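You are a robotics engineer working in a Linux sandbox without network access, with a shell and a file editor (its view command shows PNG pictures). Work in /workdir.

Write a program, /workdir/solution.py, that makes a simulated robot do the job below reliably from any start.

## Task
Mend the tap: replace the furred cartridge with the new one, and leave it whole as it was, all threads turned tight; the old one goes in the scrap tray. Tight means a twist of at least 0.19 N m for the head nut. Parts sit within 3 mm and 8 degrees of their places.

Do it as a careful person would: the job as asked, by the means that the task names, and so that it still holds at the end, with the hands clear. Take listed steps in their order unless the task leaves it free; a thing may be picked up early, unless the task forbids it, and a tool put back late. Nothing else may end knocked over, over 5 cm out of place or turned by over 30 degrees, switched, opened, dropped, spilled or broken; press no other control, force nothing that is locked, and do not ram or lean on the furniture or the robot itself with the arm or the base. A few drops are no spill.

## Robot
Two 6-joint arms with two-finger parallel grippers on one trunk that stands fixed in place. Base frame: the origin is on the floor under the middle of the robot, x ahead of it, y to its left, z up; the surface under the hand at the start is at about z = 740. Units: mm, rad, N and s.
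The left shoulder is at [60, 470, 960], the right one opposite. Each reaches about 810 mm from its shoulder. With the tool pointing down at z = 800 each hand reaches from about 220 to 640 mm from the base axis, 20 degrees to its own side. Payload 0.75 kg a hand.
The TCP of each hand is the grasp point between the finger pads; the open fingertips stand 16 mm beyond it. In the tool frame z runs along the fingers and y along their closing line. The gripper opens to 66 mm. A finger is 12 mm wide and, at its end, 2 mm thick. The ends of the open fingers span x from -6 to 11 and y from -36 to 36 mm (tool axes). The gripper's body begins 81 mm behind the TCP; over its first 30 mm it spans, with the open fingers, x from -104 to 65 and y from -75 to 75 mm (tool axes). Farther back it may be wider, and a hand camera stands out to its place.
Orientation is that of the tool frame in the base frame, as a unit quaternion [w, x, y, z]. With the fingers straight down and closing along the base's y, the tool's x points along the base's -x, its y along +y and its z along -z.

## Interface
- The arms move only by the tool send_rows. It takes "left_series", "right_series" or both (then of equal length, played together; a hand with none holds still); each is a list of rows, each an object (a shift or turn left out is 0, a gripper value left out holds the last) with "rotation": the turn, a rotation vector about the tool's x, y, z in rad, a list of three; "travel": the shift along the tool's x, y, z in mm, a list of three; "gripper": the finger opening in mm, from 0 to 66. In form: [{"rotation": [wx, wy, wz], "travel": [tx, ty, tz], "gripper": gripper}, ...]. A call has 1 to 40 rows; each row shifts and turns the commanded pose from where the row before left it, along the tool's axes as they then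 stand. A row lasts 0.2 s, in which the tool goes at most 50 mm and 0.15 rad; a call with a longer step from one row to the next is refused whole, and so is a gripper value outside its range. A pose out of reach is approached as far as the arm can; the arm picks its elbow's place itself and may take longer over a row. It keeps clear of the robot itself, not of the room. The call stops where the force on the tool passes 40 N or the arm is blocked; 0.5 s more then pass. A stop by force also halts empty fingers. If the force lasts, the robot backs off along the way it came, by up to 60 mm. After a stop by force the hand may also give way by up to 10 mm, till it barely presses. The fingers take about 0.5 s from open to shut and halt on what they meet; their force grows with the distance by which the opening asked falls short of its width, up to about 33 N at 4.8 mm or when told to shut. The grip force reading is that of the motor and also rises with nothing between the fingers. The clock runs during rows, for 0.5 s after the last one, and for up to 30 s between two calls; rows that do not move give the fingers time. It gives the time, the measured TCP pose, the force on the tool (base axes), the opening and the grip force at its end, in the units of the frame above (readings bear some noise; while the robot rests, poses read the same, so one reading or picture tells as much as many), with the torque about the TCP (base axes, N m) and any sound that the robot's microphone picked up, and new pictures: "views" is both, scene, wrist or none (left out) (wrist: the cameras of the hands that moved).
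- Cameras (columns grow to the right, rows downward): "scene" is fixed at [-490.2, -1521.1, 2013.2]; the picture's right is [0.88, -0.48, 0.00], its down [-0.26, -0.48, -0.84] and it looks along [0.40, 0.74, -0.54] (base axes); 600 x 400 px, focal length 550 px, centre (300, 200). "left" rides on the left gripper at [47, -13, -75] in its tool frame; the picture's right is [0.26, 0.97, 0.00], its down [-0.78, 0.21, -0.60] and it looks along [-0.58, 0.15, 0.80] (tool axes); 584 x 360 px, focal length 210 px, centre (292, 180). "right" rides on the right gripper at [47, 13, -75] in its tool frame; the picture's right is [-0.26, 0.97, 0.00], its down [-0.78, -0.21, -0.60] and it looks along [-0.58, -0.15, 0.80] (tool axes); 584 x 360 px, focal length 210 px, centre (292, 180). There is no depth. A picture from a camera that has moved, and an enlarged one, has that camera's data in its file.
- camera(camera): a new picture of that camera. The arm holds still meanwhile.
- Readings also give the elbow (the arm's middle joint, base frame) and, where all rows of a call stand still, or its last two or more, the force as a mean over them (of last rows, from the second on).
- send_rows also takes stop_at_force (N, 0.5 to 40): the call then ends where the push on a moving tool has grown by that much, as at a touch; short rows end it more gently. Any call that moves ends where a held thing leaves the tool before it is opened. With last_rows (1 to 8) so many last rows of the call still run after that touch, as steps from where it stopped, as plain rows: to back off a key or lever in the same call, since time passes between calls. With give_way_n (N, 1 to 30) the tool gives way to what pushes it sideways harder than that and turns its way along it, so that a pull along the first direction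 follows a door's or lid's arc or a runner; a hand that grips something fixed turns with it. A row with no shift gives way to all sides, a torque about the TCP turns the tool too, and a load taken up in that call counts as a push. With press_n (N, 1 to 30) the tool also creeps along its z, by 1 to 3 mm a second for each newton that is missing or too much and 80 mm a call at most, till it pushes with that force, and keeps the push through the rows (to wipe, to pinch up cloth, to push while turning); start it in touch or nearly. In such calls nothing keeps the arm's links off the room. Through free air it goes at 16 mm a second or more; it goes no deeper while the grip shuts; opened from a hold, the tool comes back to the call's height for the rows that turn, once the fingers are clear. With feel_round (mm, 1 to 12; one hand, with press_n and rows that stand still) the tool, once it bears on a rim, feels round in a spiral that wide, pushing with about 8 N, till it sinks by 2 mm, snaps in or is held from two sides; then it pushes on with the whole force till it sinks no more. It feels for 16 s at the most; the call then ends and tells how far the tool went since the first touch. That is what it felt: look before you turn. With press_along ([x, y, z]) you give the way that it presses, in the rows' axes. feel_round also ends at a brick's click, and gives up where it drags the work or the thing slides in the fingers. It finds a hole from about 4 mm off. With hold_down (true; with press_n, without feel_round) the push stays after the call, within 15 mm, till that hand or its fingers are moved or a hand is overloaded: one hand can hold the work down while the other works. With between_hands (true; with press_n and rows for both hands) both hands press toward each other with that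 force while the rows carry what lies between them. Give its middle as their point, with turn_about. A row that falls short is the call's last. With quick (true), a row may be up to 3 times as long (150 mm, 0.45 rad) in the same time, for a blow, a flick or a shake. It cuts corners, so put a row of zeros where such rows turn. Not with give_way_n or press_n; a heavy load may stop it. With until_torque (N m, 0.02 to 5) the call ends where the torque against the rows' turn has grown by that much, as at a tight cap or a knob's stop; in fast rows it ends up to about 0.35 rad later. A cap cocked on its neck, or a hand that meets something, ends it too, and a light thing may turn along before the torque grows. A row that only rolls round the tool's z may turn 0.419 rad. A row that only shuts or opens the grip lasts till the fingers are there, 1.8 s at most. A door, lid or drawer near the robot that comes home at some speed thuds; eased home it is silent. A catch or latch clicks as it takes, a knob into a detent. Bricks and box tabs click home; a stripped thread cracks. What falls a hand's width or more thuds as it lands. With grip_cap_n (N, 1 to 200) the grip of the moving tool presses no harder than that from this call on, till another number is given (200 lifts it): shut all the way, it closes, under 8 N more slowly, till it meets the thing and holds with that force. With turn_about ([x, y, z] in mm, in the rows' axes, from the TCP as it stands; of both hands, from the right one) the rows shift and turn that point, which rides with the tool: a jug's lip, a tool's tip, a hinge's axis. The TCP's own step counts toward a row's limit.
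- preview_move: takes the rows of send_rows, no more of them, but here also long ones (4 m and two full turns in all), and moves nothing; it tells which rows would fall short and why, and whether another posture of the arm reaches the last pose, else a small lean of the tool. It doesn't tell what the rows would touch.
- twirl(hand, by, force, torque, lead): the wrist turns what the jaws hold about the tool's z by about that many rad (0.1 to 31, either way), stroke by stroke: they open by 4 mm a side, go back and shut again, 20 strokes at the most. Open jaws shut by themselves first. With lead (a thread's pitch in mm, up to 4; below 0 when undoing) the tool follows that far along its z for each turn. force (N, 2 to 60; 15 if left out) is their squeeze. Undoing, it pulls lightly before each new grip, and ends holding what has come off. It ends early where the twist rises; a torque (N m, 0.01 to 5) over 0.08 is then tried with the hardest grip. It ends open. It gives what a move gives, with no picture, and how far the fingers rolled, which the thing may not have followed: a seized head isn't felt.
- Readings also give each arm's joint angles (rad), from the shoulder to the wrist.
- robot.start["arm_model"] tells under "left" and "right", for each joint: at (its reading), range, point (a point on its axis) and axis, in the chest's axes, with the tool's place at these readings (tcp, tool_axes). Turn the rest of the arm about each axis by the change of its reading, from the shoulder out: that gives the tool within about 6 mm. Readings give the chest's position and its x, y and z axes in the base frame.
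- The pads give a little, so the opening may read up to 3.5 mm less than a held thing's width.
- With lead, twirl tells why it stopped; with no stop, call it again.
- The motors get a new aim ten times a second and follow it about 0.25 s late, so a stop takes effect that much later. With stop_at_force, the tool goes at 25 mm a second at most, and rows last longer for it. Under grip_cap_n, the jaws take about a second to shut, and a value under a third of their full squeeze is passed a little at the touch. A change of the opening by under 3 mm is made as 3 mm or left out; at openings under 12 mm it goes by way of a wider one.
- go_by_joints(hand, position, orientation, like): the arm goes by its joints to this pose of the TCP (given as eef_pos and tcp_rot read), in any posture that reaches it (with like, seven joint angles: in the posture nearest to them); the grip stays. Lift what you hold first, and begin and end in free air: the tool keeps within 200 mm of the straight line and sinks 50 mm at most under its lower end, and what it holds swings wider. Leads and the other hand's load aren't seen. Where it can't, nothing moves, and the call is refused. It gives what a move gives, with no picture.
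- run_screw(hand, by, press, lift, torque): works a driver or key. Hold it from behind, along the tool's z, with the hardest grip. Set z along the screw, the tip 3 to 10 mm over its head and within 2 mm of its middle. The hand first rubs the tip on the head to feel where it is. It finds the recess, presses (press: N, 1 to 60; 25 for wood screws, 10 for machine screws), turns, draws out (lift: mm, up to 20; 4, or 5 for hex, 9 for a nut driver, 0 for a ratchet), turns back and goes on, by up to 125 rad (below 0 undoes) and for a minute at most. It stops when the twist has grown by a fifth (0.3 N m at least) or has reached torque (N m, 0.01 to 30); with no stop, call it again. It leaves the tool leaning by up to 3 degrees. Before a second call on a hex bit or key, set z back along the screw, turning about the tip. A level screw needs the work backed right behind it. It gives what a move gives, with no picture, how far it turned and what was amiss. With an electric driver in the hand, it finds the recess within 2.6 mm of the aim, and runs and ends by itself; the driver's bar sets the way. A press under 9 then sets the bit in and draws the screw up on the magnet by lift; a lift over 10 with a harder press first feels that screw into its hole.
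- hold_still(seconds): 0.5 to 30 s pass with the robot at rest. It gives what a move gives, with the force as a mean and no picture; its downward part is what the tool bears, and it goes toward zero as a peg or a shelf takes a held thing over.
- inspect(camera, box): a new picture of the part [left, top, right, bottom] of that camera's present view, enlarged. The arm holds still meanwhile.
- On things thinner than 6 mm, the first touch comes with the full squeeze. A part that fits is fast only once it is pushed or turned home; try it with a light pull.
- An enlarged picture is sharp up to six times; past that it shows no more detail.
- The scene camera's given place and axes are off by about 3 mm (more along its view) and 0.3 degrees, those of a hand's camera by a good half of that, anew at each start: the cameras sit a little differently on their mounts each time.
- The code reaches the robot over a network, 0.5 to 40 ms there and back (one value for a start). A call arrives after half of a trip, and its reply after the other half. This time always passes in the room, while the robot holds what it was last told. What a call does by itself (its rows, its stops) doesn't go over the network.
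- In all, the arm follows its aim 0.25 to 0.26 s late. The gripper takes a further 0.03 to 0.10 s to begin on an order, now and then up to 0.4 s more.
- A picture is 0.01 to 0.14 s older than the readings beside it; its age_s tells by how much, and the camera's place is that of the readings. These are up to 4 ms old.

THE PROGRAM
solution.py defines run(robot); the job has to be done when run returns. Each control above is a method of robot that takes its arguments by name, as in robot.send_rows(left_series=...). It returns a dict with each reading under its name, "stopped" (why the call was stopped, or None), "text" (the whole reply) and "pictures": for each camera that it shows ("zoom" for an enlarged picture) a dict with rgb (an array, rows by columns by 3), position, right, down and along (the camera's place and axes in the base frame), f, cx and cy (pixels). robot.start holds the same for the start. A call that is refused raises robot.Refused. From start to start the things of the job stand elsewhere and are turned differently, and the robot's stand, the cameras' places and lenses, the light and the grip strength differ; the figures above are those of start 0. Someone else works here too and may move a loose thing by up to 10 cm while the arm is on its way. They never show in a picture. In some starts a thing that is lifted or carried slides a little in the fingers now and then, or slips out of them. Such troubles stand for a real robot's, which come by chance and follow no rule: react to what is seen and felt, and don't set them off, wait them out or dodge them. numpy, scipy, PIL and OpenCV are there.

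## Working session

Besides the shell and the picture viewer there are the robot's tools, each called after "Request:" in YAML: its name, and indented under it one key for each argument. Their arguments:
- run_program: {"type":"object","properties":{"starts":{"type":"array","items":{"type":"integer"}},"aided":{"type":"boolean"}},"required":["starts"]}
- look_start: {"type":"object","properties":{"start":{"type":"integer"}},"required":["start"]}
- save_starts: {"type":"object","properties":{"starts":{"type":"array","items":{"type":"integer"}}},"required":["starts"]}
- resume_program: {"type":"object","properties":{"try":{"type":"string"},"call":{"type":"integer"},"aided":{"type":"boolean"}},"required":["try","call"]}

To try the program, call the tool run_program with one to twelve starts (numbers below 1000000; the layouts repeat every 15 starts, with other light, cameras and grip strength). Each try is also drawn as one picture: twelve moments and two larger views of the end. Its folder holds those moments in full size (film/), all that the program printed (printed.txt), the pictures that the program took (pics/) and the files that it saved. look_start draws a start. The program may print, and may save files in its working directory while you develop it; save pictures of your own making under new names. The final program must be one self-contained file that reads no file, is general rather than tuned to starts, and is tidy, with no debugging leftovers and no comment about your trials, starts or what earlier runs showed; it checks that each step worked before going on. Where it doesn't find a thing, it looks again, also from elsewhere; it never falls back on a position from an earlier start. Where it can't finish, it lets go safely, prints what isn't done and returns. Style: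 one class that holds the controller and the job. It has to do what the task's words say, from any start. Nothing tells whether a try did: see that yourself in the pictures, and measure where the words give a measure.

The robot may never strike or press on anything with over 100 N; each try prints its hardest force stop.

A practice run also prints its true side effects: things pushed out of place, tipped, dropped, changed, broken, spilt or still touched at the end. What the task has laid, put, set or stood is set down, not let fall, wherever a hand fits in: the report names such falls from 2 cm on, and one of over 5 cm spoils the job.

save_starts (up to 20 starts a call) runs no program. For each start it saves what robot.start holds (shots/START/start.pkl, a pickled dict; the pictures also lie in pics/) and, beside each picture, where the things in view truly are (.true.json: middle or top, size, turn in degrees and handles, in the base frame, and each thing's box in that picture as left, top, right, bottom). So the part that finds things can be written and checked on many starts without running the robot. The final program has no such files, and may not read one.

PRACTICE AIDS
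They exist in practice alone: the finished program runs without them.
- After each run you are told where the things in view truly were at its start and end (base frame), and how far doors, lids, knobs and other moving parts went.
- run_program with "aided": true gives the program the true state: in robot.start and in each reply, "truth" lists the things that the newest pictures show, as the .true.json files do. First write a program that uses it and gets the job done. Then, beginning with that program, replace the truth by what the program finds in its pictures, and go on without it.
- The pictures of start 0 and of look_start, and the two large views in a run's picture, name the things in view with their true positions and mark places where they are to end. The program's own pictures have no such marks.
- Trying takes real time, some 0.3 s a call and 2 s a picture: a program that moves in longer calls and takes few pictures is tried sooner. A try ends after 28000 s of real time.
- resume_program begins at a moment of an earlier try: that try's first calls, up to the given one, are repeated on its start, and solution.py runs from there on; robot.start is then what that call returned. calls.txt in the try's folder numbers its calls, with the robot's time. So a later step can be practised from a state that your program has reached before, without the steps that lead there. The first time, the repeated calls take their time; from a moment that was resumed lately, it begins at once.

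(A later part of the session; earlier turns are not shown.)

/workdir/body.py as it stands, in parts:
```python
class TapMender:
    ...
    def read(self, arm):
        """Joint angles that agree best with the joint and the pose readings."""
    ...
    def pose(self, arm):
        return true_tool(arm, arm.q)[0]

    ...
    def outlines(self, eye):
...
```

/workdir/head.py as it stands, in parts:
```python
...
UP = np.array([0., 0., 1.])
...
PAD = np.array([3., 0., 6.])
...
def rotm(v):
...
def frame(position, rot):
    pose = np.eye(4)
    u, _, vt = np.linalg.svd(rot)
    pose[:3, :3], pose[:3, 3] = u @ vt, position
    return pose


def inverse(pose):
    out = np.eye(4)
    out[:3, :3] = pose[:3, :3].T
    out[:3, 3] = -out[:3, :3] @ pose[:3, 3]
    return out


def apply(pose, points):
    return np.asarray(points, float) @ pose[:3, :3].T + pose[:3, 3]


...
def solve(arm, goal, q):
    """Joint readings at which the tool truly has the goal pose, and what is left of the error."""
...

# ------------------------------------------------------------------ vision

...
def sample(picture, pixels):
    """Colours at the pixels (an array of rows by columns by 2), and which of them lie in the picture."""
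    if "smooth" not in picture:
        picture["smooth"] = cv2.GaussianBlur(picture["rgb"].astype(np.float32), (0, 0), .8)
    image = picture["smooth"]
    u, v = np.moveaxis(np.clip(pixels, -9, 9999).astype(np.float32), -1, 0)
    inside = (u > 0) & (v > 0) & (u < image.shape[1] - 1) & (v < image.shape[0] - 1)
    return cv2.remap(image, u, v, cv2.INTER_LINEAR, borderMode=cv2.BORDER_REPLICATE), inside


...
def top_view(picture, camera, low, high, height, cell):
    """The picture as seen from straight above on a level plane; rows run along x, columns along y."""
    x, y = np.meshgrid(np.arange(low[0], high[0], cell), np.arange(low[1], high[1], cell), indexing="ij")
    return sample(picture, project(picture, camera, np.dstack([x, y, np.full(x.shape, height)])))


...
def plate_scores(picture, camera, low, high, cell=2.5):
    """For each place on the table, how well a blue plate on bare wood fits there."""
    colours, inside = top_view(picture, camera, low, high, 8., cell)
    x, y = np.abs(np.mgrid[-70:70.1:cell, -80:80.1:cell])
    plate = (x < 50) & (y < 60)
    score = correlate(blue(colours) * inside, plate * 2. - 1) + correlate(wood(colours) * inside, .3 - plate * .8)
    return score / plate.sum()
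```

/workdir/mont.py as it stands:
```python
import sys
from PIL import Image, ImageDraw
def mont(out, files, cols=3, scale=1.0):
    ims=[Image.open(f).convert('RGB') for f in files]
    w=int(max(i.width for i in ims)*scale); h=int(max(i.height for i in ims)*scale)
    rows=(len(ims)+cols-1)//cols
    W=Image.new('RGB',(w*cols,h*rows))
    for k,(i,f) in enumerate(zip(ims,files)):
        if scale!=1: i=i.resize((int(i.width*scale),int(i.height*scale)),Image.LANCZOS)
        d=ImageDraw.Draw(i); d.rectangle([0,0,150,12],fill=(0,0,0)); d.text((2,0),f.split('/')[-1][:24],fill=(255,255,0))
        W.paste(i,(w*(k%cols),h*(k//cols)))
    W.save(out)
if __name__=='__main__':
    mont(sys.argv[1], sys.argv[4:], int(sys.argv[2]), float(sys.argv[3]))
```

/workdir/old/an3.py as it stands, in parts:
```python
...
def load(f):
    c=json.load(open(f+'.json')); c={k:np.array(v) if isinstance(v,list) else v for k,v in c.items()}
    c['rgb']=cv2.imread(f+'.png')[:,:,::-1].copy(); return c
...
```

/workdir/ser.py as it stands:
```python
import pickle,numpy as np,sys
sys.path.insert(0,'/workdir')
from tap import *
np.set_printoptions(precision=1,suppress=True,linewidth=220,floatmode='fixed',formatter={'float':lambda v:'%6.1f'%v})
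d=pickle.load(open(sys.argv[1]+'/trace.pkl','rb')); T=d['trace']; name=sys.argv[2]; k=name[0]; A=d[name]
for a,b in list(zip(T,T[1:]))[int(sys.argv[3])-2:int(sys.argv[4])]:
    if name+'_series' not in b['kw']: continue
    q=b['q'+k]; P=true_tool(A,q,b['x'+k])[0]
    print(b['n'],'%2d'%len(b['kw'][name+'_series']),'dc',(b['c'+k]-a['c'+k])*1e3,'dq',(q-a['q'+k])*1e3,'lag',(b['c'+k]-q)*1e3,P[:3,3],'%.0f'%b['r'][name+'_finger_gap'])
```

```bash
cd /workdir && for s in 11 0; do echo == $s; grep -v -E "^\s+(File|~|\^|self\.|try|assert|return|r=|super|stopped|reply)" runs/022_start$s/printed.txt | cut -c1-220 | tail -14; done; python3 ser.py runs/022_start11 left 200 300 | cut -c1-230 | tail -12;  python3 ser.py runs/022_start0 left 200 300 | cut -c1-230 | tail -12
```

```text
== 11
#193 t=269 close ring foot=[ 3.94 -0.   19.95] lean=0.00 r p=[  2.2   3.2 151.5] Fz=-0.3 Tz=0.0 gap=28.5 q=[ 0.89  0.76  0.96  0.06  1.42 -0.02]
   HOLD ring off [-0.5 -0.9  1.9] tilt 0 gap 28.5 
   sight#202 r at [  50. -133.  126.] good=93 shift=[-0.08 -0.33  0.24] rot=[ 0.03 -0.02 -0.02]
   lower#224 51(-0.4,-0.5|4) 48(-0.4,-0.5|3) 45(-0.6,-0.7|3) 41(-0.3,-0.4|3) 38(-0.1,-0.4|3) 33(-0.1,-0.3|2) 31(0.4,0.3|2) 28(0.1,0.0|3) 24(-0.0,0.1|3) 21(-0.2,-0.2|3) 16(-0.4,-0.3|2) 13(-0.0,-0.0|3) 10(-0.7,-0.3|3) 6(-0
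ring short -1.484774699513764
#224 t=296 let go ring r p=[  52.3 -130.9   68. ] Fz=13.3 Tz=-0.01 gap=28.5 q=[ 0.63  0.65  1.46  0.06  1.02 -0.52]
   after thrust ring c=[  51. -135.   55.] tilt=0 yaw=-77.0 believed [  51.35 -133.75   48.18]
   sight#233 l at [ -3.  -3. 209.] good=75 shift=[-0.1   0.11 -0.34] rot=[0.02 0.04 0.  ]
   locate furred cartridge c=[  0.   0. 131.] tilt=0 yaw=-91.0 believed [ 0.  0. 86.]
#242 t=320 close old cartridge foot=[24.18 -0.   75.71] lean=0.30 l p=[  0.8  -0.8 165.5] Fz=0.0 Tz=0.0 gap=8.0 q=[ 0.97  0.78  0.9   0.06  1.16 -0.02]
   STOP 247 send_rows stopped in row 6 (left hand): the held thing left the tool; the commanded pose is now the measured one
Traceback (most recent call last):
tap.Dropped: the old cartridge slipped out of the fingers
== 0
#183 t=266 close ring foot=[ 4.54  0.   19.66] lean=0.01 r p=[  3.1   3.  151.2] Fz=-0.6 Tz=-0.01 gap=29.1 q=[0.82 0.6  1.25 0.08 1.28 0.09]
   HOLD ring off [-0.   0.2  0.1] tilt 0 gap 28.7 
   sight#193 r at [  51. -135.  126.] good=130 shift=[-0.11  0.01 -0.35] rot=[-0.16  0.    0.05]
   lower#220 52(-0.5,-0.2|3) 49(-0.9,-0.3|3) 45(0.2,0.3|2) 42(0.2,0.6|4) 38(-0.9,0.4|2) 34(-0.6,0.6|3) 31(-0.3,0.9|2) 28(-0.9,0.5|3) 24(-1.1,0.3|2) 21(-1.0,0.4|3) 17(-1.1,0.4|2) 14(-0.6,0.6|4) 10(-0.6,0.6|4) 7(-0.4,0.8|3
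ring short -0.6535047592508079
#220 t=297 let go ring r p=[  55.7 -133.2   68.5] Fz=14.8 Tz=0.04 gap=28.7 q=[0.53 0.56 1.62 0.08 0.94 0.59]
   after thrust ring c=[  50. -134.   55.] tilt=0 yaw=-142.0 believed [  51.43 -133.37   49.03]
   sight#229 l at [ -1.  -1. 211.] good=63 shift=[ 0.04  0.1  -0.14] rot=[0.03 0.02 0.03]
   locate furred cartridge c=[  0.   0. 131.] tilt=0 yaw=-89.0 believed [ 0.  0. 86.]
#241 t=324 close old cartridge foot=[39.35  0.   67.18] lean=0.54 l p=[ -0.6   1.  163.8] Fz=0.2 Tz=0.05 gap=8.0 q=[ 1.04  0.79  0.96 -0.03  0.84 -0.01]
#247 t=328 let go old cartridge l p=[ -1.8   3.6 166.3] Fz=-1.5 Tz=0.03 gap=8.0 q=[ 1.04  0.79  0.95 -0.03  0.88 -0.01]
   after furred cartridge c=[  0.   0. 131.] tilt=0 yaw=-89.0 believed [-1.82  3.76 88.41]
Traceback (most recent call last):
AssertionError
236  7 dc [ -15.6   12.7  152.5   -1.3 -154.2   -0.9] dq [  -6.7    9.7  139.7    0.3 -152.5   -6.3] lag [  -7.0    7.8    9.3    1.9   -8.7    0.2] [   0.5   -0.9  162.0] 30
237  1 dc [   3.4  -27.7   -6.2   -1.7    2.3   -1.3] dq [  -0.5   -0.2   -1.2   -0.0    6.0    0.2] lag [  -3.0  -19.6    4.3    0.3  -12.4   -1.3] [   0.3    0.0  162.2] 30
238  1 dc [   1.2    0.1  -21.4   -0.8    6.0   -0.5] dq [   0.4   -0.9  -16.7   -0.3    3.4    0.0] lag [  -2.2  -18.7   -0.4   -0.2   -9.8   -1.9] [   1.9   -2.8  168.5] 30
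239  1 dc [   0.8    7.0   25.7   -0.6    3.4   -0.3] dq [  -0.4    0.1   12.9    0.0    0.0    0.1] lag [  -1.0  -11.8   12.4   -0.8   -6.4   -2.2] [   0.5   -0.2  163.8] 30
240  1 dc [   0.2    3.3  -23.5   -0.3    1.0   -0.1] dq [  -0.1   -0.2    0.0   -0.3   -1.8   -0.1] lag [  -0.7   -8.3  -11.1   -0.8   -3.6   -2.2] [   0.8   -0.4  164.0] 30
241  1 dc [   0.1    3.2   12.4   -0.6   -0.8   -0.1] dq [   0.3    0.0   -3.9   -0.3   -1.3   -0.2] lag [  -0.8   -5.2    5.2   -1.0   -3.1   -2.2] [   1.3   -1.4  165.4] 30
242  1 dc [   0.0    0.0    0.0    0.0    0.0    0.0] dq [   0.2   -0.3   -0.5   -0.1    4.8   -0.5] lag [  -1.0   -4.9    5.7   -0.9   -8.0   -1.7] [   0.8   -0.8  165.5] 8
243  1 dc [  -0.0   -2.3   -9.1    0.0   11.5   -0.0] dq [  -0.2   -0.2   -5.3   -0.0    9.0    0.1] lag [  -0.9   -7.0    1.9   -0.9   -5.5   -1.8] [   0.6   -0.3  166.9] 8
244  1 dc [  -0.0   -2.2   -9.3    0.0   11.5   -0.0] dq [  -0.0   -0.2  -10.7    0.1   12.1    0.5] lag [  -0.8   -9.1    3.2   -1.0   -6.1   -2.4] [   0.7   -0.4  170.1] 8
245  1 dc [  -0.0   -2.0   -9.6    0.0   11.7   -0.0] dq [   0.8    0.4   -9.6   -0.2   10.4   -0.4] lag [  -1.7  -11.5    3.2   -0.8   -4.8   -2.0] [   0.3   -0.8  172.7] 8
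246 10 dc [   0.5   -5.8 -141.9   -0.3  138.8   -1.1] dq [  -0.6   -5.9 -129.6   -2.4  133.0    0.2] lag [  -0.6  -11.4   -9.1    1.2    1.0   -3.4] [   1.4   -0.8  215.0] 8
247 13 dc [-167.3 -684.6 1096.2    7.4 -408.8   -1.0] dq [ -56.8 -347.0  598.8    2.6 -250.8   12.7] lag [-111.1 -349.0  488.3    6.1 -156.9  -17.1] [ -19.1   83.5  215.1] 0
239  1 dc [   3.2  -11.9  -23.5   -2.4    0.5   -0.1] dq [  -0.3   -0.1  -14.9    4.8    8.0   -2.1] lag [  -1.1  -27.4    7.3   -1.0  -16.9    5.0] [  -0.5    0.3  165.4] 30
240  1 dc [   2.7   13.9    7.6    2.8    8.5   -2.2] dq [  -0.1   -0.6    4.2    3.9   -3.3    0.3] lag [   1.7  -12.9   10.7   -2.0   -5.2    2.5] [  -1.1    0.3  164.5] 30
241  1 dc [   0.0    0.0    0.0    0.0    0.0    0.0] dq [  -0.9    0.6    0.4   -1.1    1.0    0.1] lag [   2.6  -13.5   10.3   -0.9   -6.2    2.4] [  -0.6    1.0  163.8] 8
242  1 dc [  -0.0   -3.4   -7.2   -0.0   10.6    0.1] dq [  -0.6   -0.5   -0.6   -0.5    4.8   -0.6] lag [   3.2  -16.4    3.7   -0.5   -0.3    3.1] [  -0.6    1.8  163.9] 8
243  1 dc [  -0.0   -3.4   -7.3   -0.0   10.6    0.1] dq [   0.3   -0.2   -2.9   -2.3    8.7   -0.3] lag [   2.9  -19.5   -0.7    1.7    1.6    3.4] [  -0.9    2.6  164.3] 8
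244  1 dc [  -0.0   -3.3   -7.4   -0.0   10.7    0.0] dq [  -0.1   -0.0   -2.0    0.2    5.4    0.3] lag [   3.0  -22.8   -6.1    1.5    6.9    3.2] [  -1.1    3.0  164.6] 8
245  1 dc [  -0.0   -3.3   -7.4   -0.0   10.7    0.0] dq [   0.0    0.4   -3.6    0.1    8.1   -0.0] lag [   3.0  -26.5   -9.8    1.4    9.4    3.2] [  -1.5    3.5  164.9] 8
246  1 dc [  -0.0   -3.2   -7.5   -0.0   10.7    0.0] dq [   0.4   -0.1   -5.2   -0.4   10.1   -0.2] lag [   2.6  -29.6  -12.1    1.8   10.1    3.5] [  -1.9    3.9  166.1] 8
247  1 dc [  -0.9   16.2   27.0   -0.0  -18.6   -0.8] dq [  -0.0   -0.1    0.2    0.4   -1.7   -0.3] lag [   1.7  -13.4   14.7    1.5   -6.7    3.0] [  -1.8    3.6  166.3] 8
248  1 dc [  -0.0   -0.1    0.2    0.4   -1.7   -0.3] dq [  -0.0    0.0    0.4   -0.3   -1.8   -0.0] lag [   1.7  -13.5   14.5    2.1   -6.7    2.8] [  -1.7    3.5  166.3] 8
249  1 dc [   0.0    0.0    0.0    0.0    0.0    0.0] dq [  -0.1   -0.1    1.6    0.3   -0.2    0.0] lag [   1.7  -13.4   12.9    1.8   -6.5    2.7] [  -1.8    3.7  165.8] 28
250  9 dc [  -0.1  -30.9 -143.8   -0.3  161.2    0.5] dq [  -0.0  -22.2 -139.2    0.2  167.1   -1.3] lag [   1.7  -22.1    8.3    1.3  -12.4    4.6] [  -2.2    4.2  219.0] 28
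```

```bash
cd /workdir && ls runs/022_start11 runs/022_start11/film runs/022_start11/dbg | tr '\n' ' ' | cut -c1-1800; python3 - <<'E'
import pickle,numpy as np
d=pickle.load(open('runs/022_start11/trace.pkl','rb')); T=d['trace']
for t in T[240:250]:
    r=t['r']; print(t['n'],t['control'],r.get('time'),r.get('left_finger_gap'),r.get('left_finger_force'),r.get('left_wrist_force'),r.get('stopped'))
print(T[246]['r']['text'])
print([ (x['name'],x['centre'],x.get('tilt')) for x in T[-1]['r'].get('truth',[])])
print([ (x['name'],x['centre'],x.get('tilt')) for x in T[-2]['r'].get('truth',[])])
E
```

```text
runs/022_start11: calls.txt dbg film film.png pics printed.txt shots solution.py trace.pkl  runs/022_start11/dbg: 0003_sight.jpg 0005_sight.jpg 0007_sight.jpg 0009_sight.jpg 0011_sight.jpg 0013_sight.jpg 0014_tray.jpg 0017_sight.jpg 0019_sight.jpg 0021_sight.jpg 0023_sight.jpg 0025_sight.jpg 0027_sight.jpg 0030_sight.jpg 0031_at_cap.jpg 0032_atw_cap.jpg 0051_held_cap.jpg 0052_heldw_cap.jpg 0064_left_cap.jpg 0069_sight.jpg 0136_sight.jpg 0137_at_nut.jpg 0138_atw_nut.jpg 0151_held_nut.jpg 0152_heldw_nut.jpg 0163_left_nut.jpg 0168_sight.jpg 0169_at_rin.jpg 0170_atw_rin.jpg 0200_held_rin.jpg 0201_heldw_rin.jpg 0202_sight.jpg 0228_left_rin.jpg 0233_sight.jpg 0234_at_old.jpg 0235_atw_old.jpg 0248_fail.jpg 0249_fail.jpg  runs/022_start11/film: 00_0s.png 01_22s.png 02_49s.png 03_65s.png 04_82s.png 05_100s.png 06_134s.png 07_162s.png 08_195s.png 09_232s.png 10_286s.png 11_328s.png 
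241 send_rows 319.3 30.0 0.1 [2.6, -2.8, 1.1] None
242 send_rows 320.2 8.0 32.8 [-2.6, 4.0, 0.0] None
243 send_rows 321.0 8.0 32.6 [-4.8, 6.5, -1.6] None
244 send_rows 321.8 8.0 32.7 [-3.7, 5.2, -4.5] None
245 send_rows 322.5 8.0 32.9 [-3.9, 4.6, -4.8] None
246 send_rows 325.1 8.0 33.0 [-4.2, 4.6, -4.4] None
247 send_rows 327.4 0.0 25.4 [0.0, 2.4, -0.1] stopped in row 6 (left hand): the held thing left the tool; the commanded pose is now the measured one
248 camera None None None None None
249 camera None None None None None
time: 327.4
left_eef_pos: [377.5, 45.1, 955.7]
left_tcp_rot: [0.119, 0.429, 0.891, -0.089]
left_wrist_force: [0.0, 2.4, -0.1]
left_torque: [-0.06, -0.06, 0.02]
left_finger_gap: 0.0
left_finger_force: 25.4
left_joint angles: [0.909, 0.429, 0.0, 1.347, 0.061, 1.072, -0.01]
left_elbow: [169.9, 328.8, 1208.0]
right_eef_pos: [255.5, -318.3, 1042.5]
right_tcp_rot: [-0.001, -0.243, 0.97, 0.03]
right_wrist_force: [0.7, 0.6, 0.6]
right_torque: [-0.07, 0.12, -0.01]
right_finger_gap: 48.5
right_finger_force: 0.1
right_joint angles: [0.613, -0.38, 0.0, 2.014, 0.058, 1.491, 0.117]
right_elbow: [14.0, -502.0, 1260.9]
left joints allow a turn about the tool's z of: [2.967, -2.967]
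chest position: [-0.1, -0.2, 960.0]
chest axes: [[1.0, 0.0, 0.0], [0.0, 1.0, 0.0], [0.0, 0.0, 1.0]]
stopped in row 6 (left hand): the held thing left the tool; the commanded pose is now the measured oneTraceback (most recent call last):
  File "<stdin>", line 6, in <module>
KeyError: 'centre'
```

```bash
cd /workdir && python3 mont.py /tmp/a.png 2 1 runs/022_start11/dbg/0248_fail.jpg runs/022_start11/dbg/0249_fail.jpg runs/022_start11/dbg/0234_at_old.jpg runs/022_start11/film/11_328s.png; python3 - <<'E'
import pickle,numpy as np
d=pickle.load(open('runs/022_start11/trace.pkl','rb')); T=d['trace']
for x in T[-2]['r'].get('truth',[]): print(x)
E
```

```text
{'name': 'new cartridge', 'centre': [446.0, -175.0, 789.0], 'size': [31.0, 31.0, 91.0], 'yaw': -90.0, 'tilt': 0, 'foot_top_z': [744.0, 835.0]}
{'name': 'thrust ring', 'centre': [447.0, -175.0, 795.0], 'size': [31.0, 29.0, 9.0], 'yaw': -77.0, 'tilt': 0, 'foot_top_z': [790.0, 799.0]}
{'name': 'return spring', 'centre': [321.0, -259.0, 786.0], 'size': [19.0, 18.0, 22.0], 'yaw': -53.0, 'tilt': 0, 'foot_top_z': [775.0, 797.0]}
{'name': 'head nut', 'centre': [322.0, -258.0, 761.0], 'size': [44.0, 42.0, 43.0], 'yaw': -52.0, 'tilt': 0, 'foot_top_z': [740.0, 783.0]}
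{'name': 'push cap', 'centre': [323.0, -175.0, 758.0], 'size': [39.0, 39.0, 37.0], 'yaw': -67.0, 'tilt': 0, 'foot_top_z': [740.0, 777.0]}
{'name': 'furred cartridge', 'centre': [396.0, -40.0, 871.0], 'size': [31.0, 31.0, 91.0], 'yaw': -93.0, 'tilt': 0, 'foot_top_z': [826.0, 917.0]}
{'name': 'scrap', 'top': [349.0, 154.0, 744.0], 'size': [134.0, 104.0], 'yaw': -100.0}
{'name': 'scrap tray', 'centre': [349.0, 154.0, 755.0], 'size': [140.0, 110.0, 30.0], 'yaw': -100.0, 'tilt': 0, 'foot_top_z': [740.0, 770.0]}
{'name': 'leaflet', 'centre': [621.0, -119.0, 873.0], 'size': [420.0, 193.0, 265.0], 'yaw': -99.0, 'tilt': 0, 'foot_top_z': [740.0, 1005.0]}
{'name': 'blue tube', 'centre': [270.0, -460.0, 743.0], 'corners': [[199.0, -431.0, 742.0], [200.0, -496.0, 742.0], [371.0, -496.0, 748.0], [371.0, -424.0, 748.0]], 'top_z': 748.0}
{'name': 'blue connector', 'centre': [398.0, -424.0, 748.0], 'size': [17.0, 17.0, 58.0], 'yaw': -90.0, 'tilt': 90, 'foot_top_z': [740.0, 757.0]}
{'name': 'blue connector', 'centre': [398.0, -496.0, 748.0], 'size': [17.0, 17.0, 58.0], 'yaw': -90.0, 'tilt': 90, 'foot_top_z': [740.0, 757.0]}
{'name': 'pink connector', 'centre': [398.0, -554.0, 748.0], 'size': [17.0, 17.0, 58.0], 'yaw': -90.0, 'tilt': 90, 'foot_top_z': [740.0, 757.0]}
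```

View /tmp/a.png

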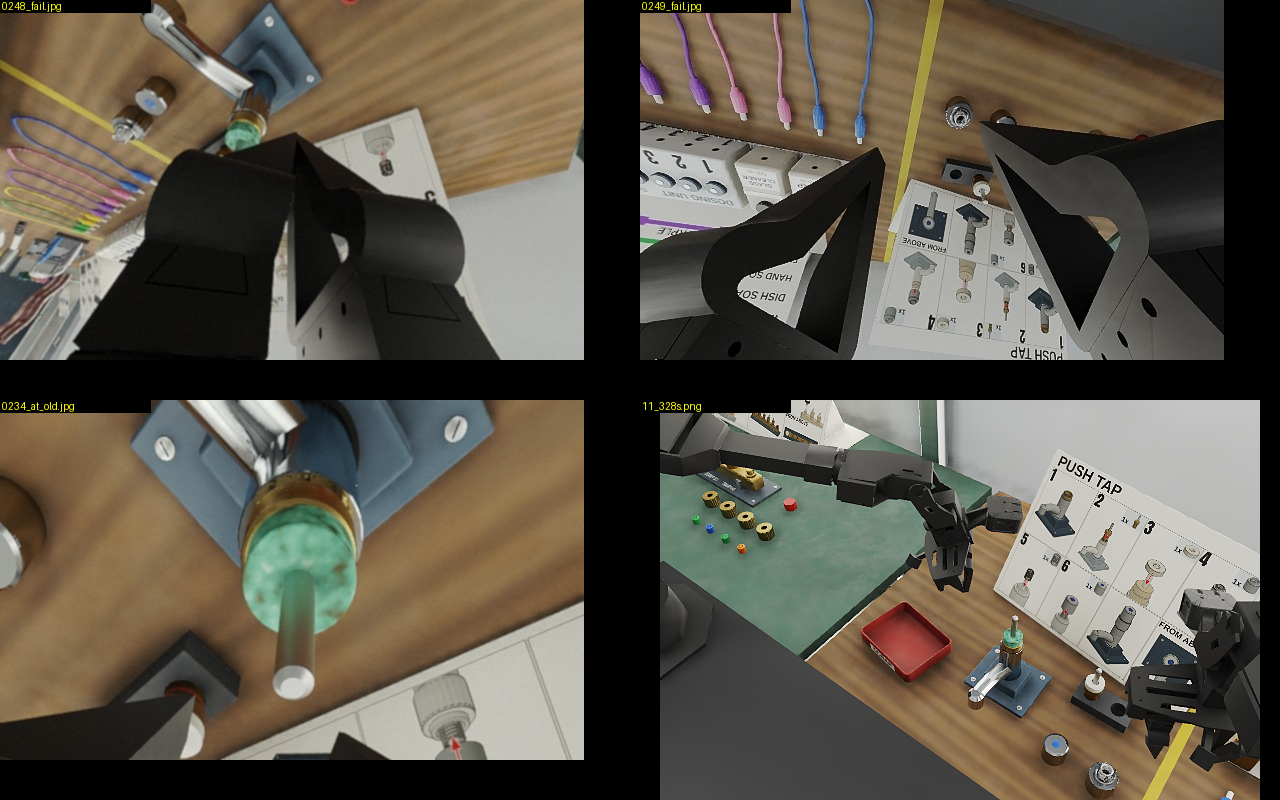

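```bash
cd /workdir && python3 mont.py /tmp/a.png 4 0.62 $(for k in at_cap at_nut held_cap held_nut; do for s in 4 5 6 8; do ls runs/022_start$s/dbg/*_$k.jpg | tail -1; done; done)
```

```text
(no output)
```

View /tmp/a.png

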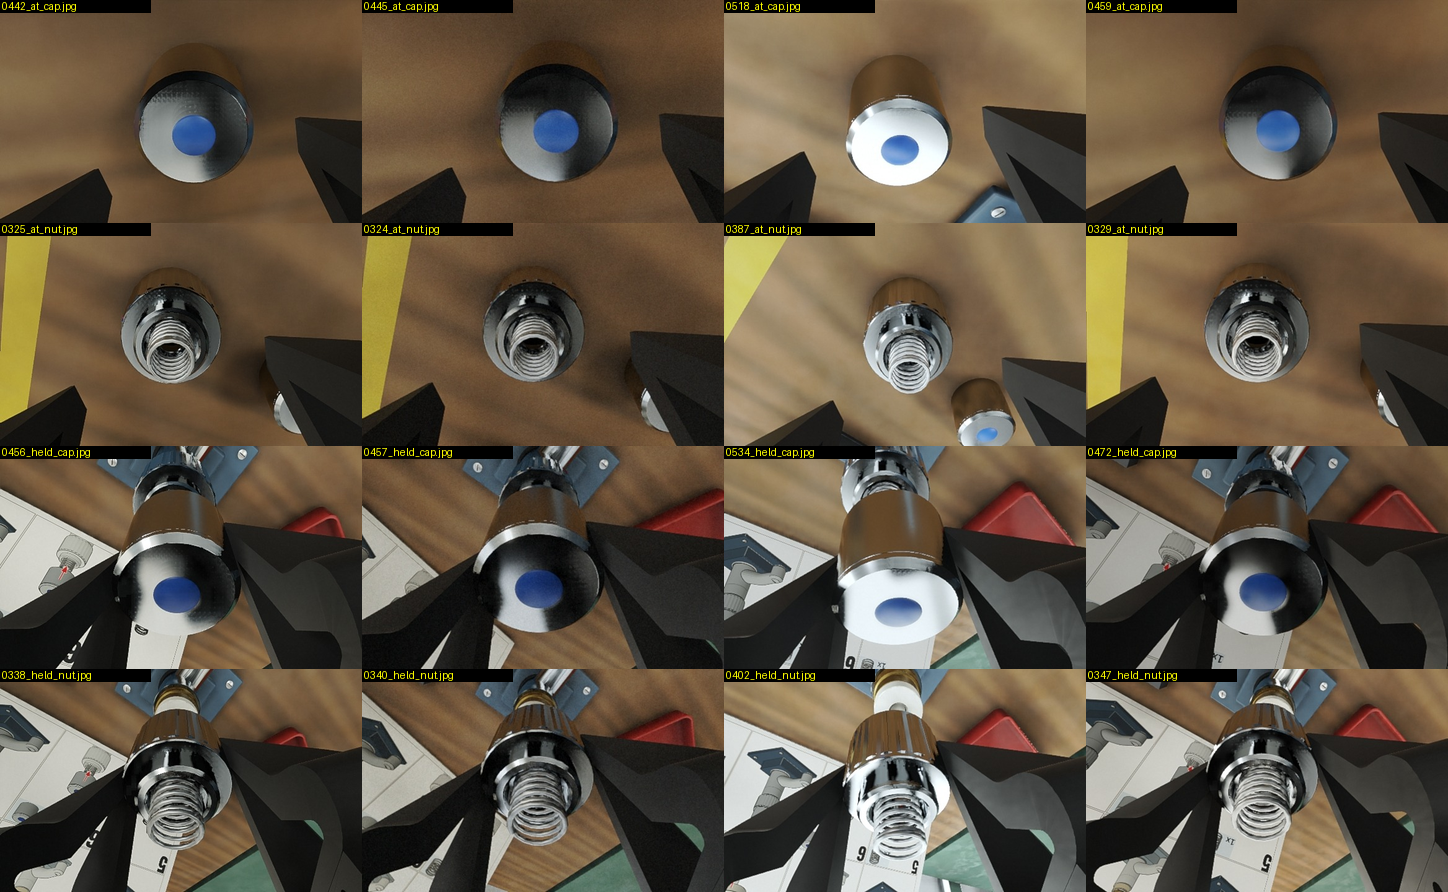

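```bash
cd /workdir && python3 mont.py /tmp/a.png 4 0.62 $(for k in held_rin at_new held_new held_old; do for s in 4 5 6 8; do ls runs/022_start$s/dbg/*_$k.jpg | tail -1; done; done)
```

```text
(no output)
```

View /tmp/a.png

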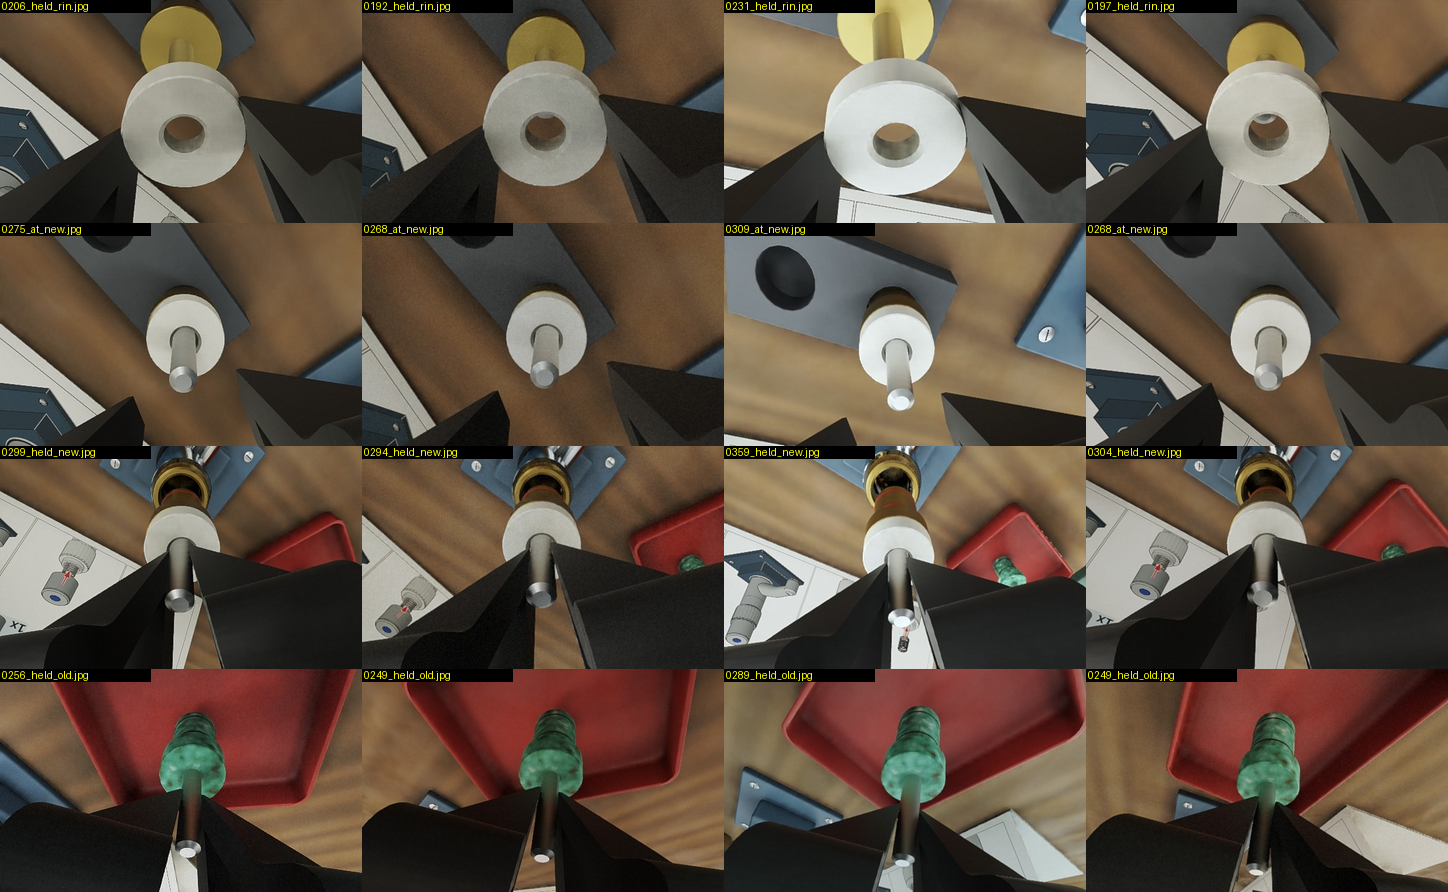

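```bash
cd /workdir && grep -E "sight.* l |STOP|locate furred" runs/022_start7/printed.txt | cut -c1-200; ls runs/022_start7/dbg | tail -8 | tr '\n' ' '; python3 mont.py /tmp/a.png 3 0.8 $(ls runs/022_start7/dbg/*.jpg | head -6 | tail -2) $(ls runs/022_start7/dbg/*.jpg | tail -5 | head -4)
```

```text
   sight#3 l at [-88. 131. 258.] good=46 shift=[ 5.02 -8.04  5.83] rot=[ 0.03 -0.27  0.03]
   sight#5 l at [-89. 131. 247.] good=89 shift=[-1.84 -3.97  0.54] rot=[ 0.93 -0.41  0.26]
   sight#7 l at [-89. 131. 247.] good=81 shift=[ 0.12 -1.97  0.04] rot=[-0.05 -0.03 -0.13]
   sight#9 l at [-123.  183.  232.] good=120 shift=[-5.56  0.37 -1.17] rot=[ 0.01 -1.08 -0.53]
   sight#11 l at [-88. 131. 241.] good=100 shift=[ 1.68  1.94 -0.67] rot=[ 0.33 -0.06  0.72]
   sight#13 l at [-13.  19. 220.] good=0 shift=[-0.19 -0.13  0.05] rot=[-0.01  0.02 -0.04]
   sight#245 l at [ -4.  -3. 206.] good=0 shift=[-0.07 -0.05  0.02] rot=[-0.    0.01 -0.02]
   locate furred cartridge c=[  0.   0. 131.] tilt=0 yaw=-90.0 believed [ 0.  0. 86.]
   STOP 254 send_rows stopped in row 1 (left hand): the force on the tool passed its limit at 40 N (the readings are from after the stop); the commanded pose is now the measured one
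0208_heldw_rin.jpg 0209_sight.jpg 0240_left_rin.jpg 0245_sight.jpg 0246_at_old.jpg 0247_atw_old.jpg 0255_fail.jpg 0256_fail.jpg 
```

View /tmp/a.png

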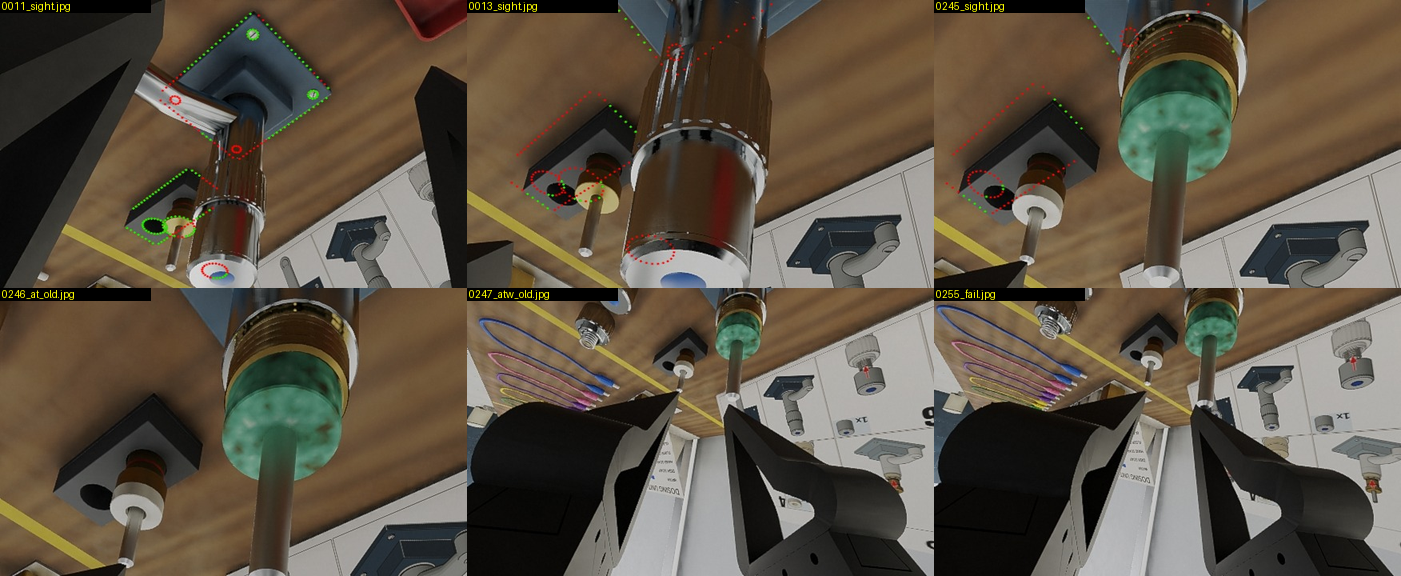

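```bash
cd /workdir && cp head.py old/head_v1.py && cp body.py old/body_v1.py && cp tap.py old/tap_v1.py && python3 - <<'E'
s=open('head.py').read()
i=s.index('# ------------------------------------------------------------------ vision')
open('geo.py','w').write(s[:i])
E
cat > vis.py <<'E'
# ------------------------------------------------------------------ vision

def camera_frame(picture):
    return frame(picture["position"], np.array([picture["right"], picture["down"], picture["along"]]).T)


def project(picture, camera, points):
    local = (np.asarray(points, float) - camera[:3, 3]) @ camera[:3, :3]
    return local[..., :2] / np.maximum(local[..., 2:], 1.) * picture["f"] + [picture["cx"] - .5, picture["cy"] - .5]


def sample(picture, pixels):
    """Colours at the pixels (an array of rows by columns by 2), and which of them lie in the picture."""
    if "smooth" not in picture:
        picture["smooth"] = cv2.GaussianBlur(picture["rgb"].astype(np.float32), (0, 0), .8)
    image = picture["smooth"]
    u, v = np.moveaxis(np.clip(pixels, -9, 9999).astype(np.float32), -1, 0)
    inside = (u > 0) & (v > 0) & (u < image.shape[1] - 1) & (v < image.shape[0] - 1)
    return cv2.remap(image, u, v, cv2.INTER_LINEAR, borderMode=cv2.BORDER_REPLICATE), inside


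def ramp(x, low, high):
    return np.clip((x - low) / (high - low), 0, 1)


def warmth(c):
    return np.log((c[..., 0] + 6) / (c[..., 2] + 6))


def redness(c):
    return np.log((c[..., 0] + 6) / (c[..., 1] + 6))


def light(c):
    return (c[..., 0] + c[..., 1] + c[..., 2]) / 3 + 2


def wood(c):
    return ramp(warmth(c), .2, .45)


def blue(c):
    return ramp(warmth(c), -.1, -.3)


def grey(c):
    return ramp(np.abs(warmth(c)), .4, .22)


def contrast(inner, outer):
    return ramp(np.linalg.norm(np.log((inner + 10) / (outer + 10)), axis=-1), .12, .9)


EDGES = {
    "any": lambda i, o: .4 * contrast(i, o),
    "plate": lambda i, o: blue(i) * wood(o) * ramp(warmth(o) - warmth(i), .3, 1.6),
    "grey": lambda i, o: grey(i) * wood(o) * ramp(warmth(o) - warmth(i), .2, .7),
    "metal": lambda i, o: grey(i) * (.4 * contrast(i, o) + .6 * wood(o) * ramp(warmth(o) - warmth(i), .2, .6)),
    "screw": lambda i, o: blue(o) * ramp(light(i) / light(o), 1.1, 2.5) * ramp(warmth(i), -.45, -.25),
    "hole": lambda i, o: grey(o) * ramp(light(o) / light(i), 1.1, 3.),
    "dot": lambda i, o: 2 * ramp(warmth(i), -.3, -.6) * ramp(warmth(o) - warmth(i), .2, .8),
    "brass": lambda i, o: ramp(warmth(i), .25, .45) * ramp(redness(i), .35, .25) * ramp(light(i) / light(o), 1.1, 2.),
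    "cream": lambda i, o: grey(i) * ramp(light(i), 60, 100) * contrast(i, o) * ramp(light(i) / light(o), .9, 1.1),
    "green": lambda i, o: ramp(redness(i), -.08, -.25) * ramp(redness(o) - redness(i), .1, .45),
    "red": lambda i, o: ramp(redness(i), .6, .8) * ramp(redness(i) - redness(o), .15, .5),
}


def unit(v):
    return v / (np.linalg.norm(v, axis=-1, keepdims=True) + 1e-12)


def across(points, tangents, outs, eye):
    """An outline: its points, and the outward directions across it as seen from eye."""
    normals = unit(np.cross(tangents, eye - points))
    return points, normals * np.sign((normals * outs).sum(-1, keepdims=True))


def circle(centre, radius, eye):
    angle = np.arange(.5, 8 + int(1.5 * radius)) * 2 * np.pi / (8 + int(1.5 * radius))
    outs = np.c_[np.cos(angle), np.sin(angle), 0 * angle]
    return across(np.asarray(centre, float) + radius * outs, np.cross(UP, outs), outs, eye)


def block(centre, half, height, eye, bevel=0.):
    """Outline of a block that lies on the table."""
    lines = []
    for axis, sign in ((0, 1), (0, -1), (1, 1), (1, -1)):
        out = np.eye(3)[axis] * sign
        along = np.cross(UP, out)
        edge = np.r_[centre, 0.] + out * (half[axis] - bevel)
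        edge[2] = bevel if (eye - edge) @ out > bevel else height - bevel
        steps = np.arange(4 - half[1 - axis], half[1 - axis] - 3, 5.)
        points, normals = across(edge + steps[:, None] * along, along, out, eye)
        lines.append((points + bevel * normals, normals))
    return map(np.vstack, zip(*lines))


def stand(foot, axis):
    """A frame with its origin at foot and its z along axis."""
    x = unit(np.cross(np.eye(3)[np.abs(axis).argmin()], axis))
    return frame(foot, np.array([x, np.cross(axis, x), axis]).T)


def lathe(drums, pose, eye):
    """Outlines of a stack of drums (bottom, top, radius, edge kinds of its side and of its ends) along pose's z."""
    eye, found = apply(inverse(pose), eye), []
    for bottom, top, radius, side, end in drums:
        near, far = (top, bottom) if eye[2] > top else (bottom, top)
        if end:
            found.append((end if abs(eye[2] - far) > top - bottom else side or end, *circle(UP * near, radius, eye)))
        if side and np.hypot(*eye[:2]) > radius:
            found.append((side, *circle(UP * far, radius, eye)))
            heights = np.arange(bottom + 1.5, top, 4.)[:, None] * UP
            for turn in np.arccos(radius / np.hypot(*eye[:2])) * np.array([1, -1]):
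                out = rotm(UP * turn) @ unit(eye * [1, 1, 0])
                found.append((side, *across(heights + radius * out, UP, out, eye)))
    out = []
    for kind, points, normals in found:
        rays = (points + .3 * normals)[:, None] + unit(eye - points)[:, None] * np.arange(1., 100.)[:, None]
        height, radial = rays[..., 2], np.hypot(rays[..., 0], rays[..., 1])
        seen = ~np.any([((height > bottom) & (height < top) & (radial < radius - .2)).any(1) for bottom, top, radius, *_ in drums], 0)
        out.append((kind, apply(pose, points[seen]), normals[seen] @ pose[:3, :3].T))
    return out


def behind_fingers(points, eye, tool, gap):
    rays = apply(inverse(tool), points[:, None] + unit(eye - points)[:, None] * np.arange(0., 300., 2.)[:, None])
    x, y, back = np.abs(rays[..., 0] - 2.5), np.abs(rays[..., 1]) - gap / 2, 19 - rays[..., 2]
    return ((back > 0) & (back < 85) & (x < 7 + .2 * back) & (y > 0) & (y < 4 + .45 * back)).any(1)


def find_edges(picture, camera, kind, points, normals, reach):
    """Looks up to reach mm across an outline for its edge: points, image places, directions and errors."""
    scale = picture["f"] / np.linalg.norm(points - camera[:3, 3], axis=1).mean()
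    span, w = int(reach * scale) + 1, 3 if scale > 1.5 else 2
    pixels = project(picture, camera, points)
    along = project(picture, camera, points + .1 * np.cross(normals, unit(points - camera[:3, 3]))) - pixels
    normal = unit(along[:, ::-1] * [1, -1])
    normal *= np.sign(((project(picture, camera, points + .1 * normals) - pixels) * normal).sum(1))[:, None]
    colours, inside = sample(picture, pixels[:, None] + normal[:, None] * np.arange(-span - w - 1, span + w + 2)[:, None])
    n, rows = 2 * span + 1, np.arange(len(points))
    inner = (colours[:, :n] + colours[:, 1:n + 1]) / 2
    outer = (colours[:, -n - 1:-1] + colours[:, -n:]) / 2
    change = unit(inner - outer)
    slope = ((colours[:, w:w + n] - colours[:, w + 2:w + 2 + n]) * change).sum(-1)
    score = EDGES[kind](inner, outer) * inside[:, :n] * inside[:, -n:]
    best = (np.sqrt(score) * np.maximum(slope, 0)).argmax(1)
    near = colours[rows[:, None], best[:, None] + np.arange(2 * w + 3)]
    slope = np.maximum((-np.diff(near, axis=1) * change[rows, best][:, None]).sum(-1), 0)
    slope = np.maximum(slope - .3 * slope.max(1, keepdims=True), 0)
    offset = best - span + slope @ (np.arange(2 * w + 2) - w - .5) / (slope.sum(1) + 1e-9)
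    ok = score[rows, best] > .1
    places = (pixels + normal * offset[:, None] - [picture["cx"] - .5, picture["cy"] - .5]) / picture["f"]
    error = np.hypot(.15 * scale, .25) / picture["f"] * (2 if kind == "any" else 1)
    return points[ok], places[ok], normal[ok], np.full(ok.sum(), error)


def motion(pivot, step):
    """The rigid motion that shifts by step[:3] and turns about the pivot by step[3:]."""
    rot = rotm(step[3:])
    return frame(pivot + step[:3] - rot @ pivot, rot)


def evidence(picture, camera, outlines, pivot, steps, width):
    """For each step of the thing, how much of its outlines then lies within width mm of fitting edges."""
    turns, total = Rotation.from_rotvec(steps[:, 3:]).as_matrix().transpose(0, 2, 1), np.zeros(len(steps))
    for kind, points, normals in outlines:
        (inner, here), (outer, there) = (
            sample(picture, project(picture, camera, (points + way * normals - pivot) @ turns + (pivot + steps[:, :3])[:, None]))
            for way in (-width, width))
        total += (EDGES[kind](inner, outer) * here * there).sum(1)
    return total


def fit(picture, camera, outlines, pivot, spread):
    """Lays outlines(eye) on the picture's edges by a step about the pivot that has the prior covariance spread."""
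    def seen_from(view):
        return [outline for outline in outlines(view[:3, 3]) if len(outline[1])]

    belief, lines = np.linalg.inv(spread), seen_from(camera)
    steps = draws = np.random.default_rng(0).multivariate_normal(np.zeros(6), spread, 3000) * 1.4
    for width, shrink in ((2.5, .3), (1.8, .15), (1.2, .06), (.8, 0.)):
        score = evidence(picture, camera, lines, pivot, steps, width) - .3 * (steps @ belief * steps).sum(1)
        steps = np.repeat(steps[np.argsort(-score)[:20]], 40, 0) + shrink * draws[:800]
    step, information, good = steps[0], np.zeros((6, 6)), 0
    for reach in (2.5, 1.5, 1., 1.):
        view = inverse(motion(pivot, step)) @ camera
        lines = seen_from(view)
        if not lines:
            break
        points, places, normals, errors = map(np.concatenate, zip(*(find_edges(picture, view, *line, reach) for line in lines)))
        loose = 2 * max(1., reach / 1.5)
        for _ in range(4):
            moved = apply(motion(pivot, step), points)
            local = (moved - camera[:3, 3]) @ camera[:3, :3]
            flat = local[:, :2] / local[:, 2:]
            miss = ((flat - places) * normals).sum(1) / errors
            pull = np.c_[normals, -(flat * normals).sum(1)] @ camera[:3, :3].T / (local[:, 2] * errors)[:, None]
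            jacobian = np.c_[pull, np.cross(moved - pivot - step[:3], pull)]
            weight = (loose * (1 + (miss / loose) ** 2)) ** -2
            information = jacobian.T @ (jacobian * weight[:, None])
            step = step - np.linalg.solve(information + belief, jacobian.T @ (weight * miss) + belief @ step)
        good = int((np.abs(miss) < 2).sum())
    score = evidence(picture, camera, lines, pivot, step[None], .8)[0]
    return SimpleNamespace(step=step, motion=motion(pivot, step), spread=np.linalg.inv(information + belief), good=good, score=score)


def top_view(picture, camera, low, high, height, cell):
    """The picture as seen from straight above on a level plane; rows run along x, columns along y."""
    x, y = np.meshgrid(np.arange(low[0], high[0], cell), np.arange(low[1], high[1], cell), indexing="ij")
    return sample(picture, project(picture, camera, np.dstack([x, y, np.full(x.shape, height)])))


def correlate(image, kernel):
    return cv2.filter2D(image.astype(np.float32), -1, kernel.astype(np.float32), borderType=cv2.BORDER_CONSTANT)


def plate_scores(picture, camera, low, high, cell=2.5):
    """For each place on the table, how well a blue plate on bare wood fits there."""
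    colours, inside = top_view(picture, camera, low, high, 8., cell)
    x, y = np.abs(np.mgrid[-70:70.1:cell, -80:80.1:cell])
    plate = (x < 50) & (y < 60)
    score = correlate(blue(colours) * inside, plate * 2. - 1) + correlate(wood(colours) * inside, .3 - plate * .8)
    return score / plate.sum()


E
cat > vt.py <<'E'
import glob,pickle,sys,time,re
exec(open('/workdir/geo.py').read()+open('/workdir/vis.py').read())
np.set_printoptions(precision=1,suppress=True,linewidth=200)
def load(f):
    d=pickle.load(open(f,'rb')); d['pic']['rgb']=cv2.imdecode(d['png'],1); d['f']=f; return d
def draw(pic,cam,lines,reach=1.,scale=1):
    im=cv2.resize(pic['rgb'][:,:,::-1].copy(),None,fx=scale,fy=scale,interpolation=cv2.INTER_CUBIC)
    def dots(P,col):
        for a in project(pic,cam,P):
            if np.abs(a).max()<2000: cv2.circle(im,tuple(np.round(((a+.5)*scale-.5)*16).astype(int)),16,col,-1,cv2.LINE_AA,4)
    for k,P,N in lines:
        if len(P): dots(P,(0,0,255)); dots(find_edges(pic,cam,k,P,N,reach)[0],(0,255,0))
    return im
def montage(ims,cols,out='/tmp/a.png',scale=1.):
    h=max(i.shape[0] for i in ims); w=max(i.shape[1] for i in ims); rows=-(-len(ims)//cols); M=np.zeros((rows*h,cols*w,3),np.uint8)
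    for k,i in enumerate(ims): M[k//cols*h:k//cols*h+i.shape[0],k%cols*w:k%cols*w+i.shape[1]]=i
    cv2.imwrite(out,cv2.resize(M,None,fx=scale,fy=scale,interpolation=cv2.INTER_AREA))
def label(im,t):
    cv2.rectangle(im,(0,0),(9*len(t),16),(0,0,0),-1); cv2.putText(im,t,(2,12),0,.45,(0,255,255),1); return im
E
cat > /tmp/t1.py <<'E'
exec(open('/workdir/vt.py').read())
SH=dict(cap=[(0,35.4,19.5,'any','metal'),(35.4,37.4,17.5,None,'any'),(37.4,37.4,6.9,None,'dot')],
nut=[(0,35,21.5,'any','metal'),(35,43,14.5,'any','any'),(43,57,9,None,'any')],
rin=[(0,9,15.3,'cream','cream'),(9,9,6,None,'any')],
old=[(0,36,12,'green',None),(36,45.5,15.5,'green','green'),(45.5,90,4,'any','any')],
new=[(0,36,12,'any',None),(36,45.5,15.5,'any',None),(45.5,54.5,15.3,'cream','cream'),(54.5,90,4,'any','any')])
ims=[]
for k in SH:
  for s in (4,6):
    d=load(sorted(glob.glob(f'/workdir/runs/022_start{s}/shots/*held_{k}.pkl'))[-1]); pic,cam,tool=d['pic'],d['cam'],d['tool']
    foot=apply(tool,d['hold'][1]); pose=stand(foot,UP)
    def outl(eye): 
        return [(a,P[m],N[m]) for a,P,N in lathe(SH[k],pose,eye) for m in [~behind_fingers(P,eye,tool,d['gap'])]]
    R=tool[:3,:3]; B=np.kron(np.eye(2),R); spread=B@np.diag(np.array([3,.8,3,.015,.08,.01])**2)@B.T
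    t=time.time(); r=fit(pic,cam,outl,apply(tool,PAD),spread); t=time.time()-t
    view=inverse(r.motion)@cam
    print(k,s,R.T@r.step[:3],np.degrees(R.T@r.step[3:]),r.good,round(r.score,1),round(t,2))
    ims.append(draw(pic,view,outl(view[:3,3]))[:,90:-90])
montage(ims,4,scale=.95)
E
python3 /tmp/t1.py
```

```text
cap 4 [-0.1 -0.  -0.5] [-0.5  0.5  0. ] 81 65.3 0.15
cap 6 [ 1.   0.1 -1.9] [ 0.3 -0.  -0. ] 62 38.7 0.14
nut 4 [-0.7  0.4 -1.5] [0.  1.1 0. ] 61 40.6 0.2
nut 6 [-0.1  0.5 -0.7] [ 0.7 -2.5 -0. ] 64 32.7 0.2
rin 4 [ 0.2  0.2 -2.4] [0.  0.4 0. ] 37 33.4 0.1
rin 6 [-0.5  0.  -1. ] [-0.1  0.3  0. ] 39 32.1 0.1
old 4 [ 0.6 -0.3 -1.1] [-0.1 -4.4  0. ] 57 51.0 0.16
old 6 [ 0.2 -0.4 -1.5] [-0.2 -3.   0. ] 65 60.8 0.14
new 4 [ 0.3  0.7 -0.9] [ 0.4 -3.3  0. ] 45 37.2 0.17
new 6 [-0.3  0.2 -1.6] [-0.2 -1.9  0. ] 66 42.8 0.17
```

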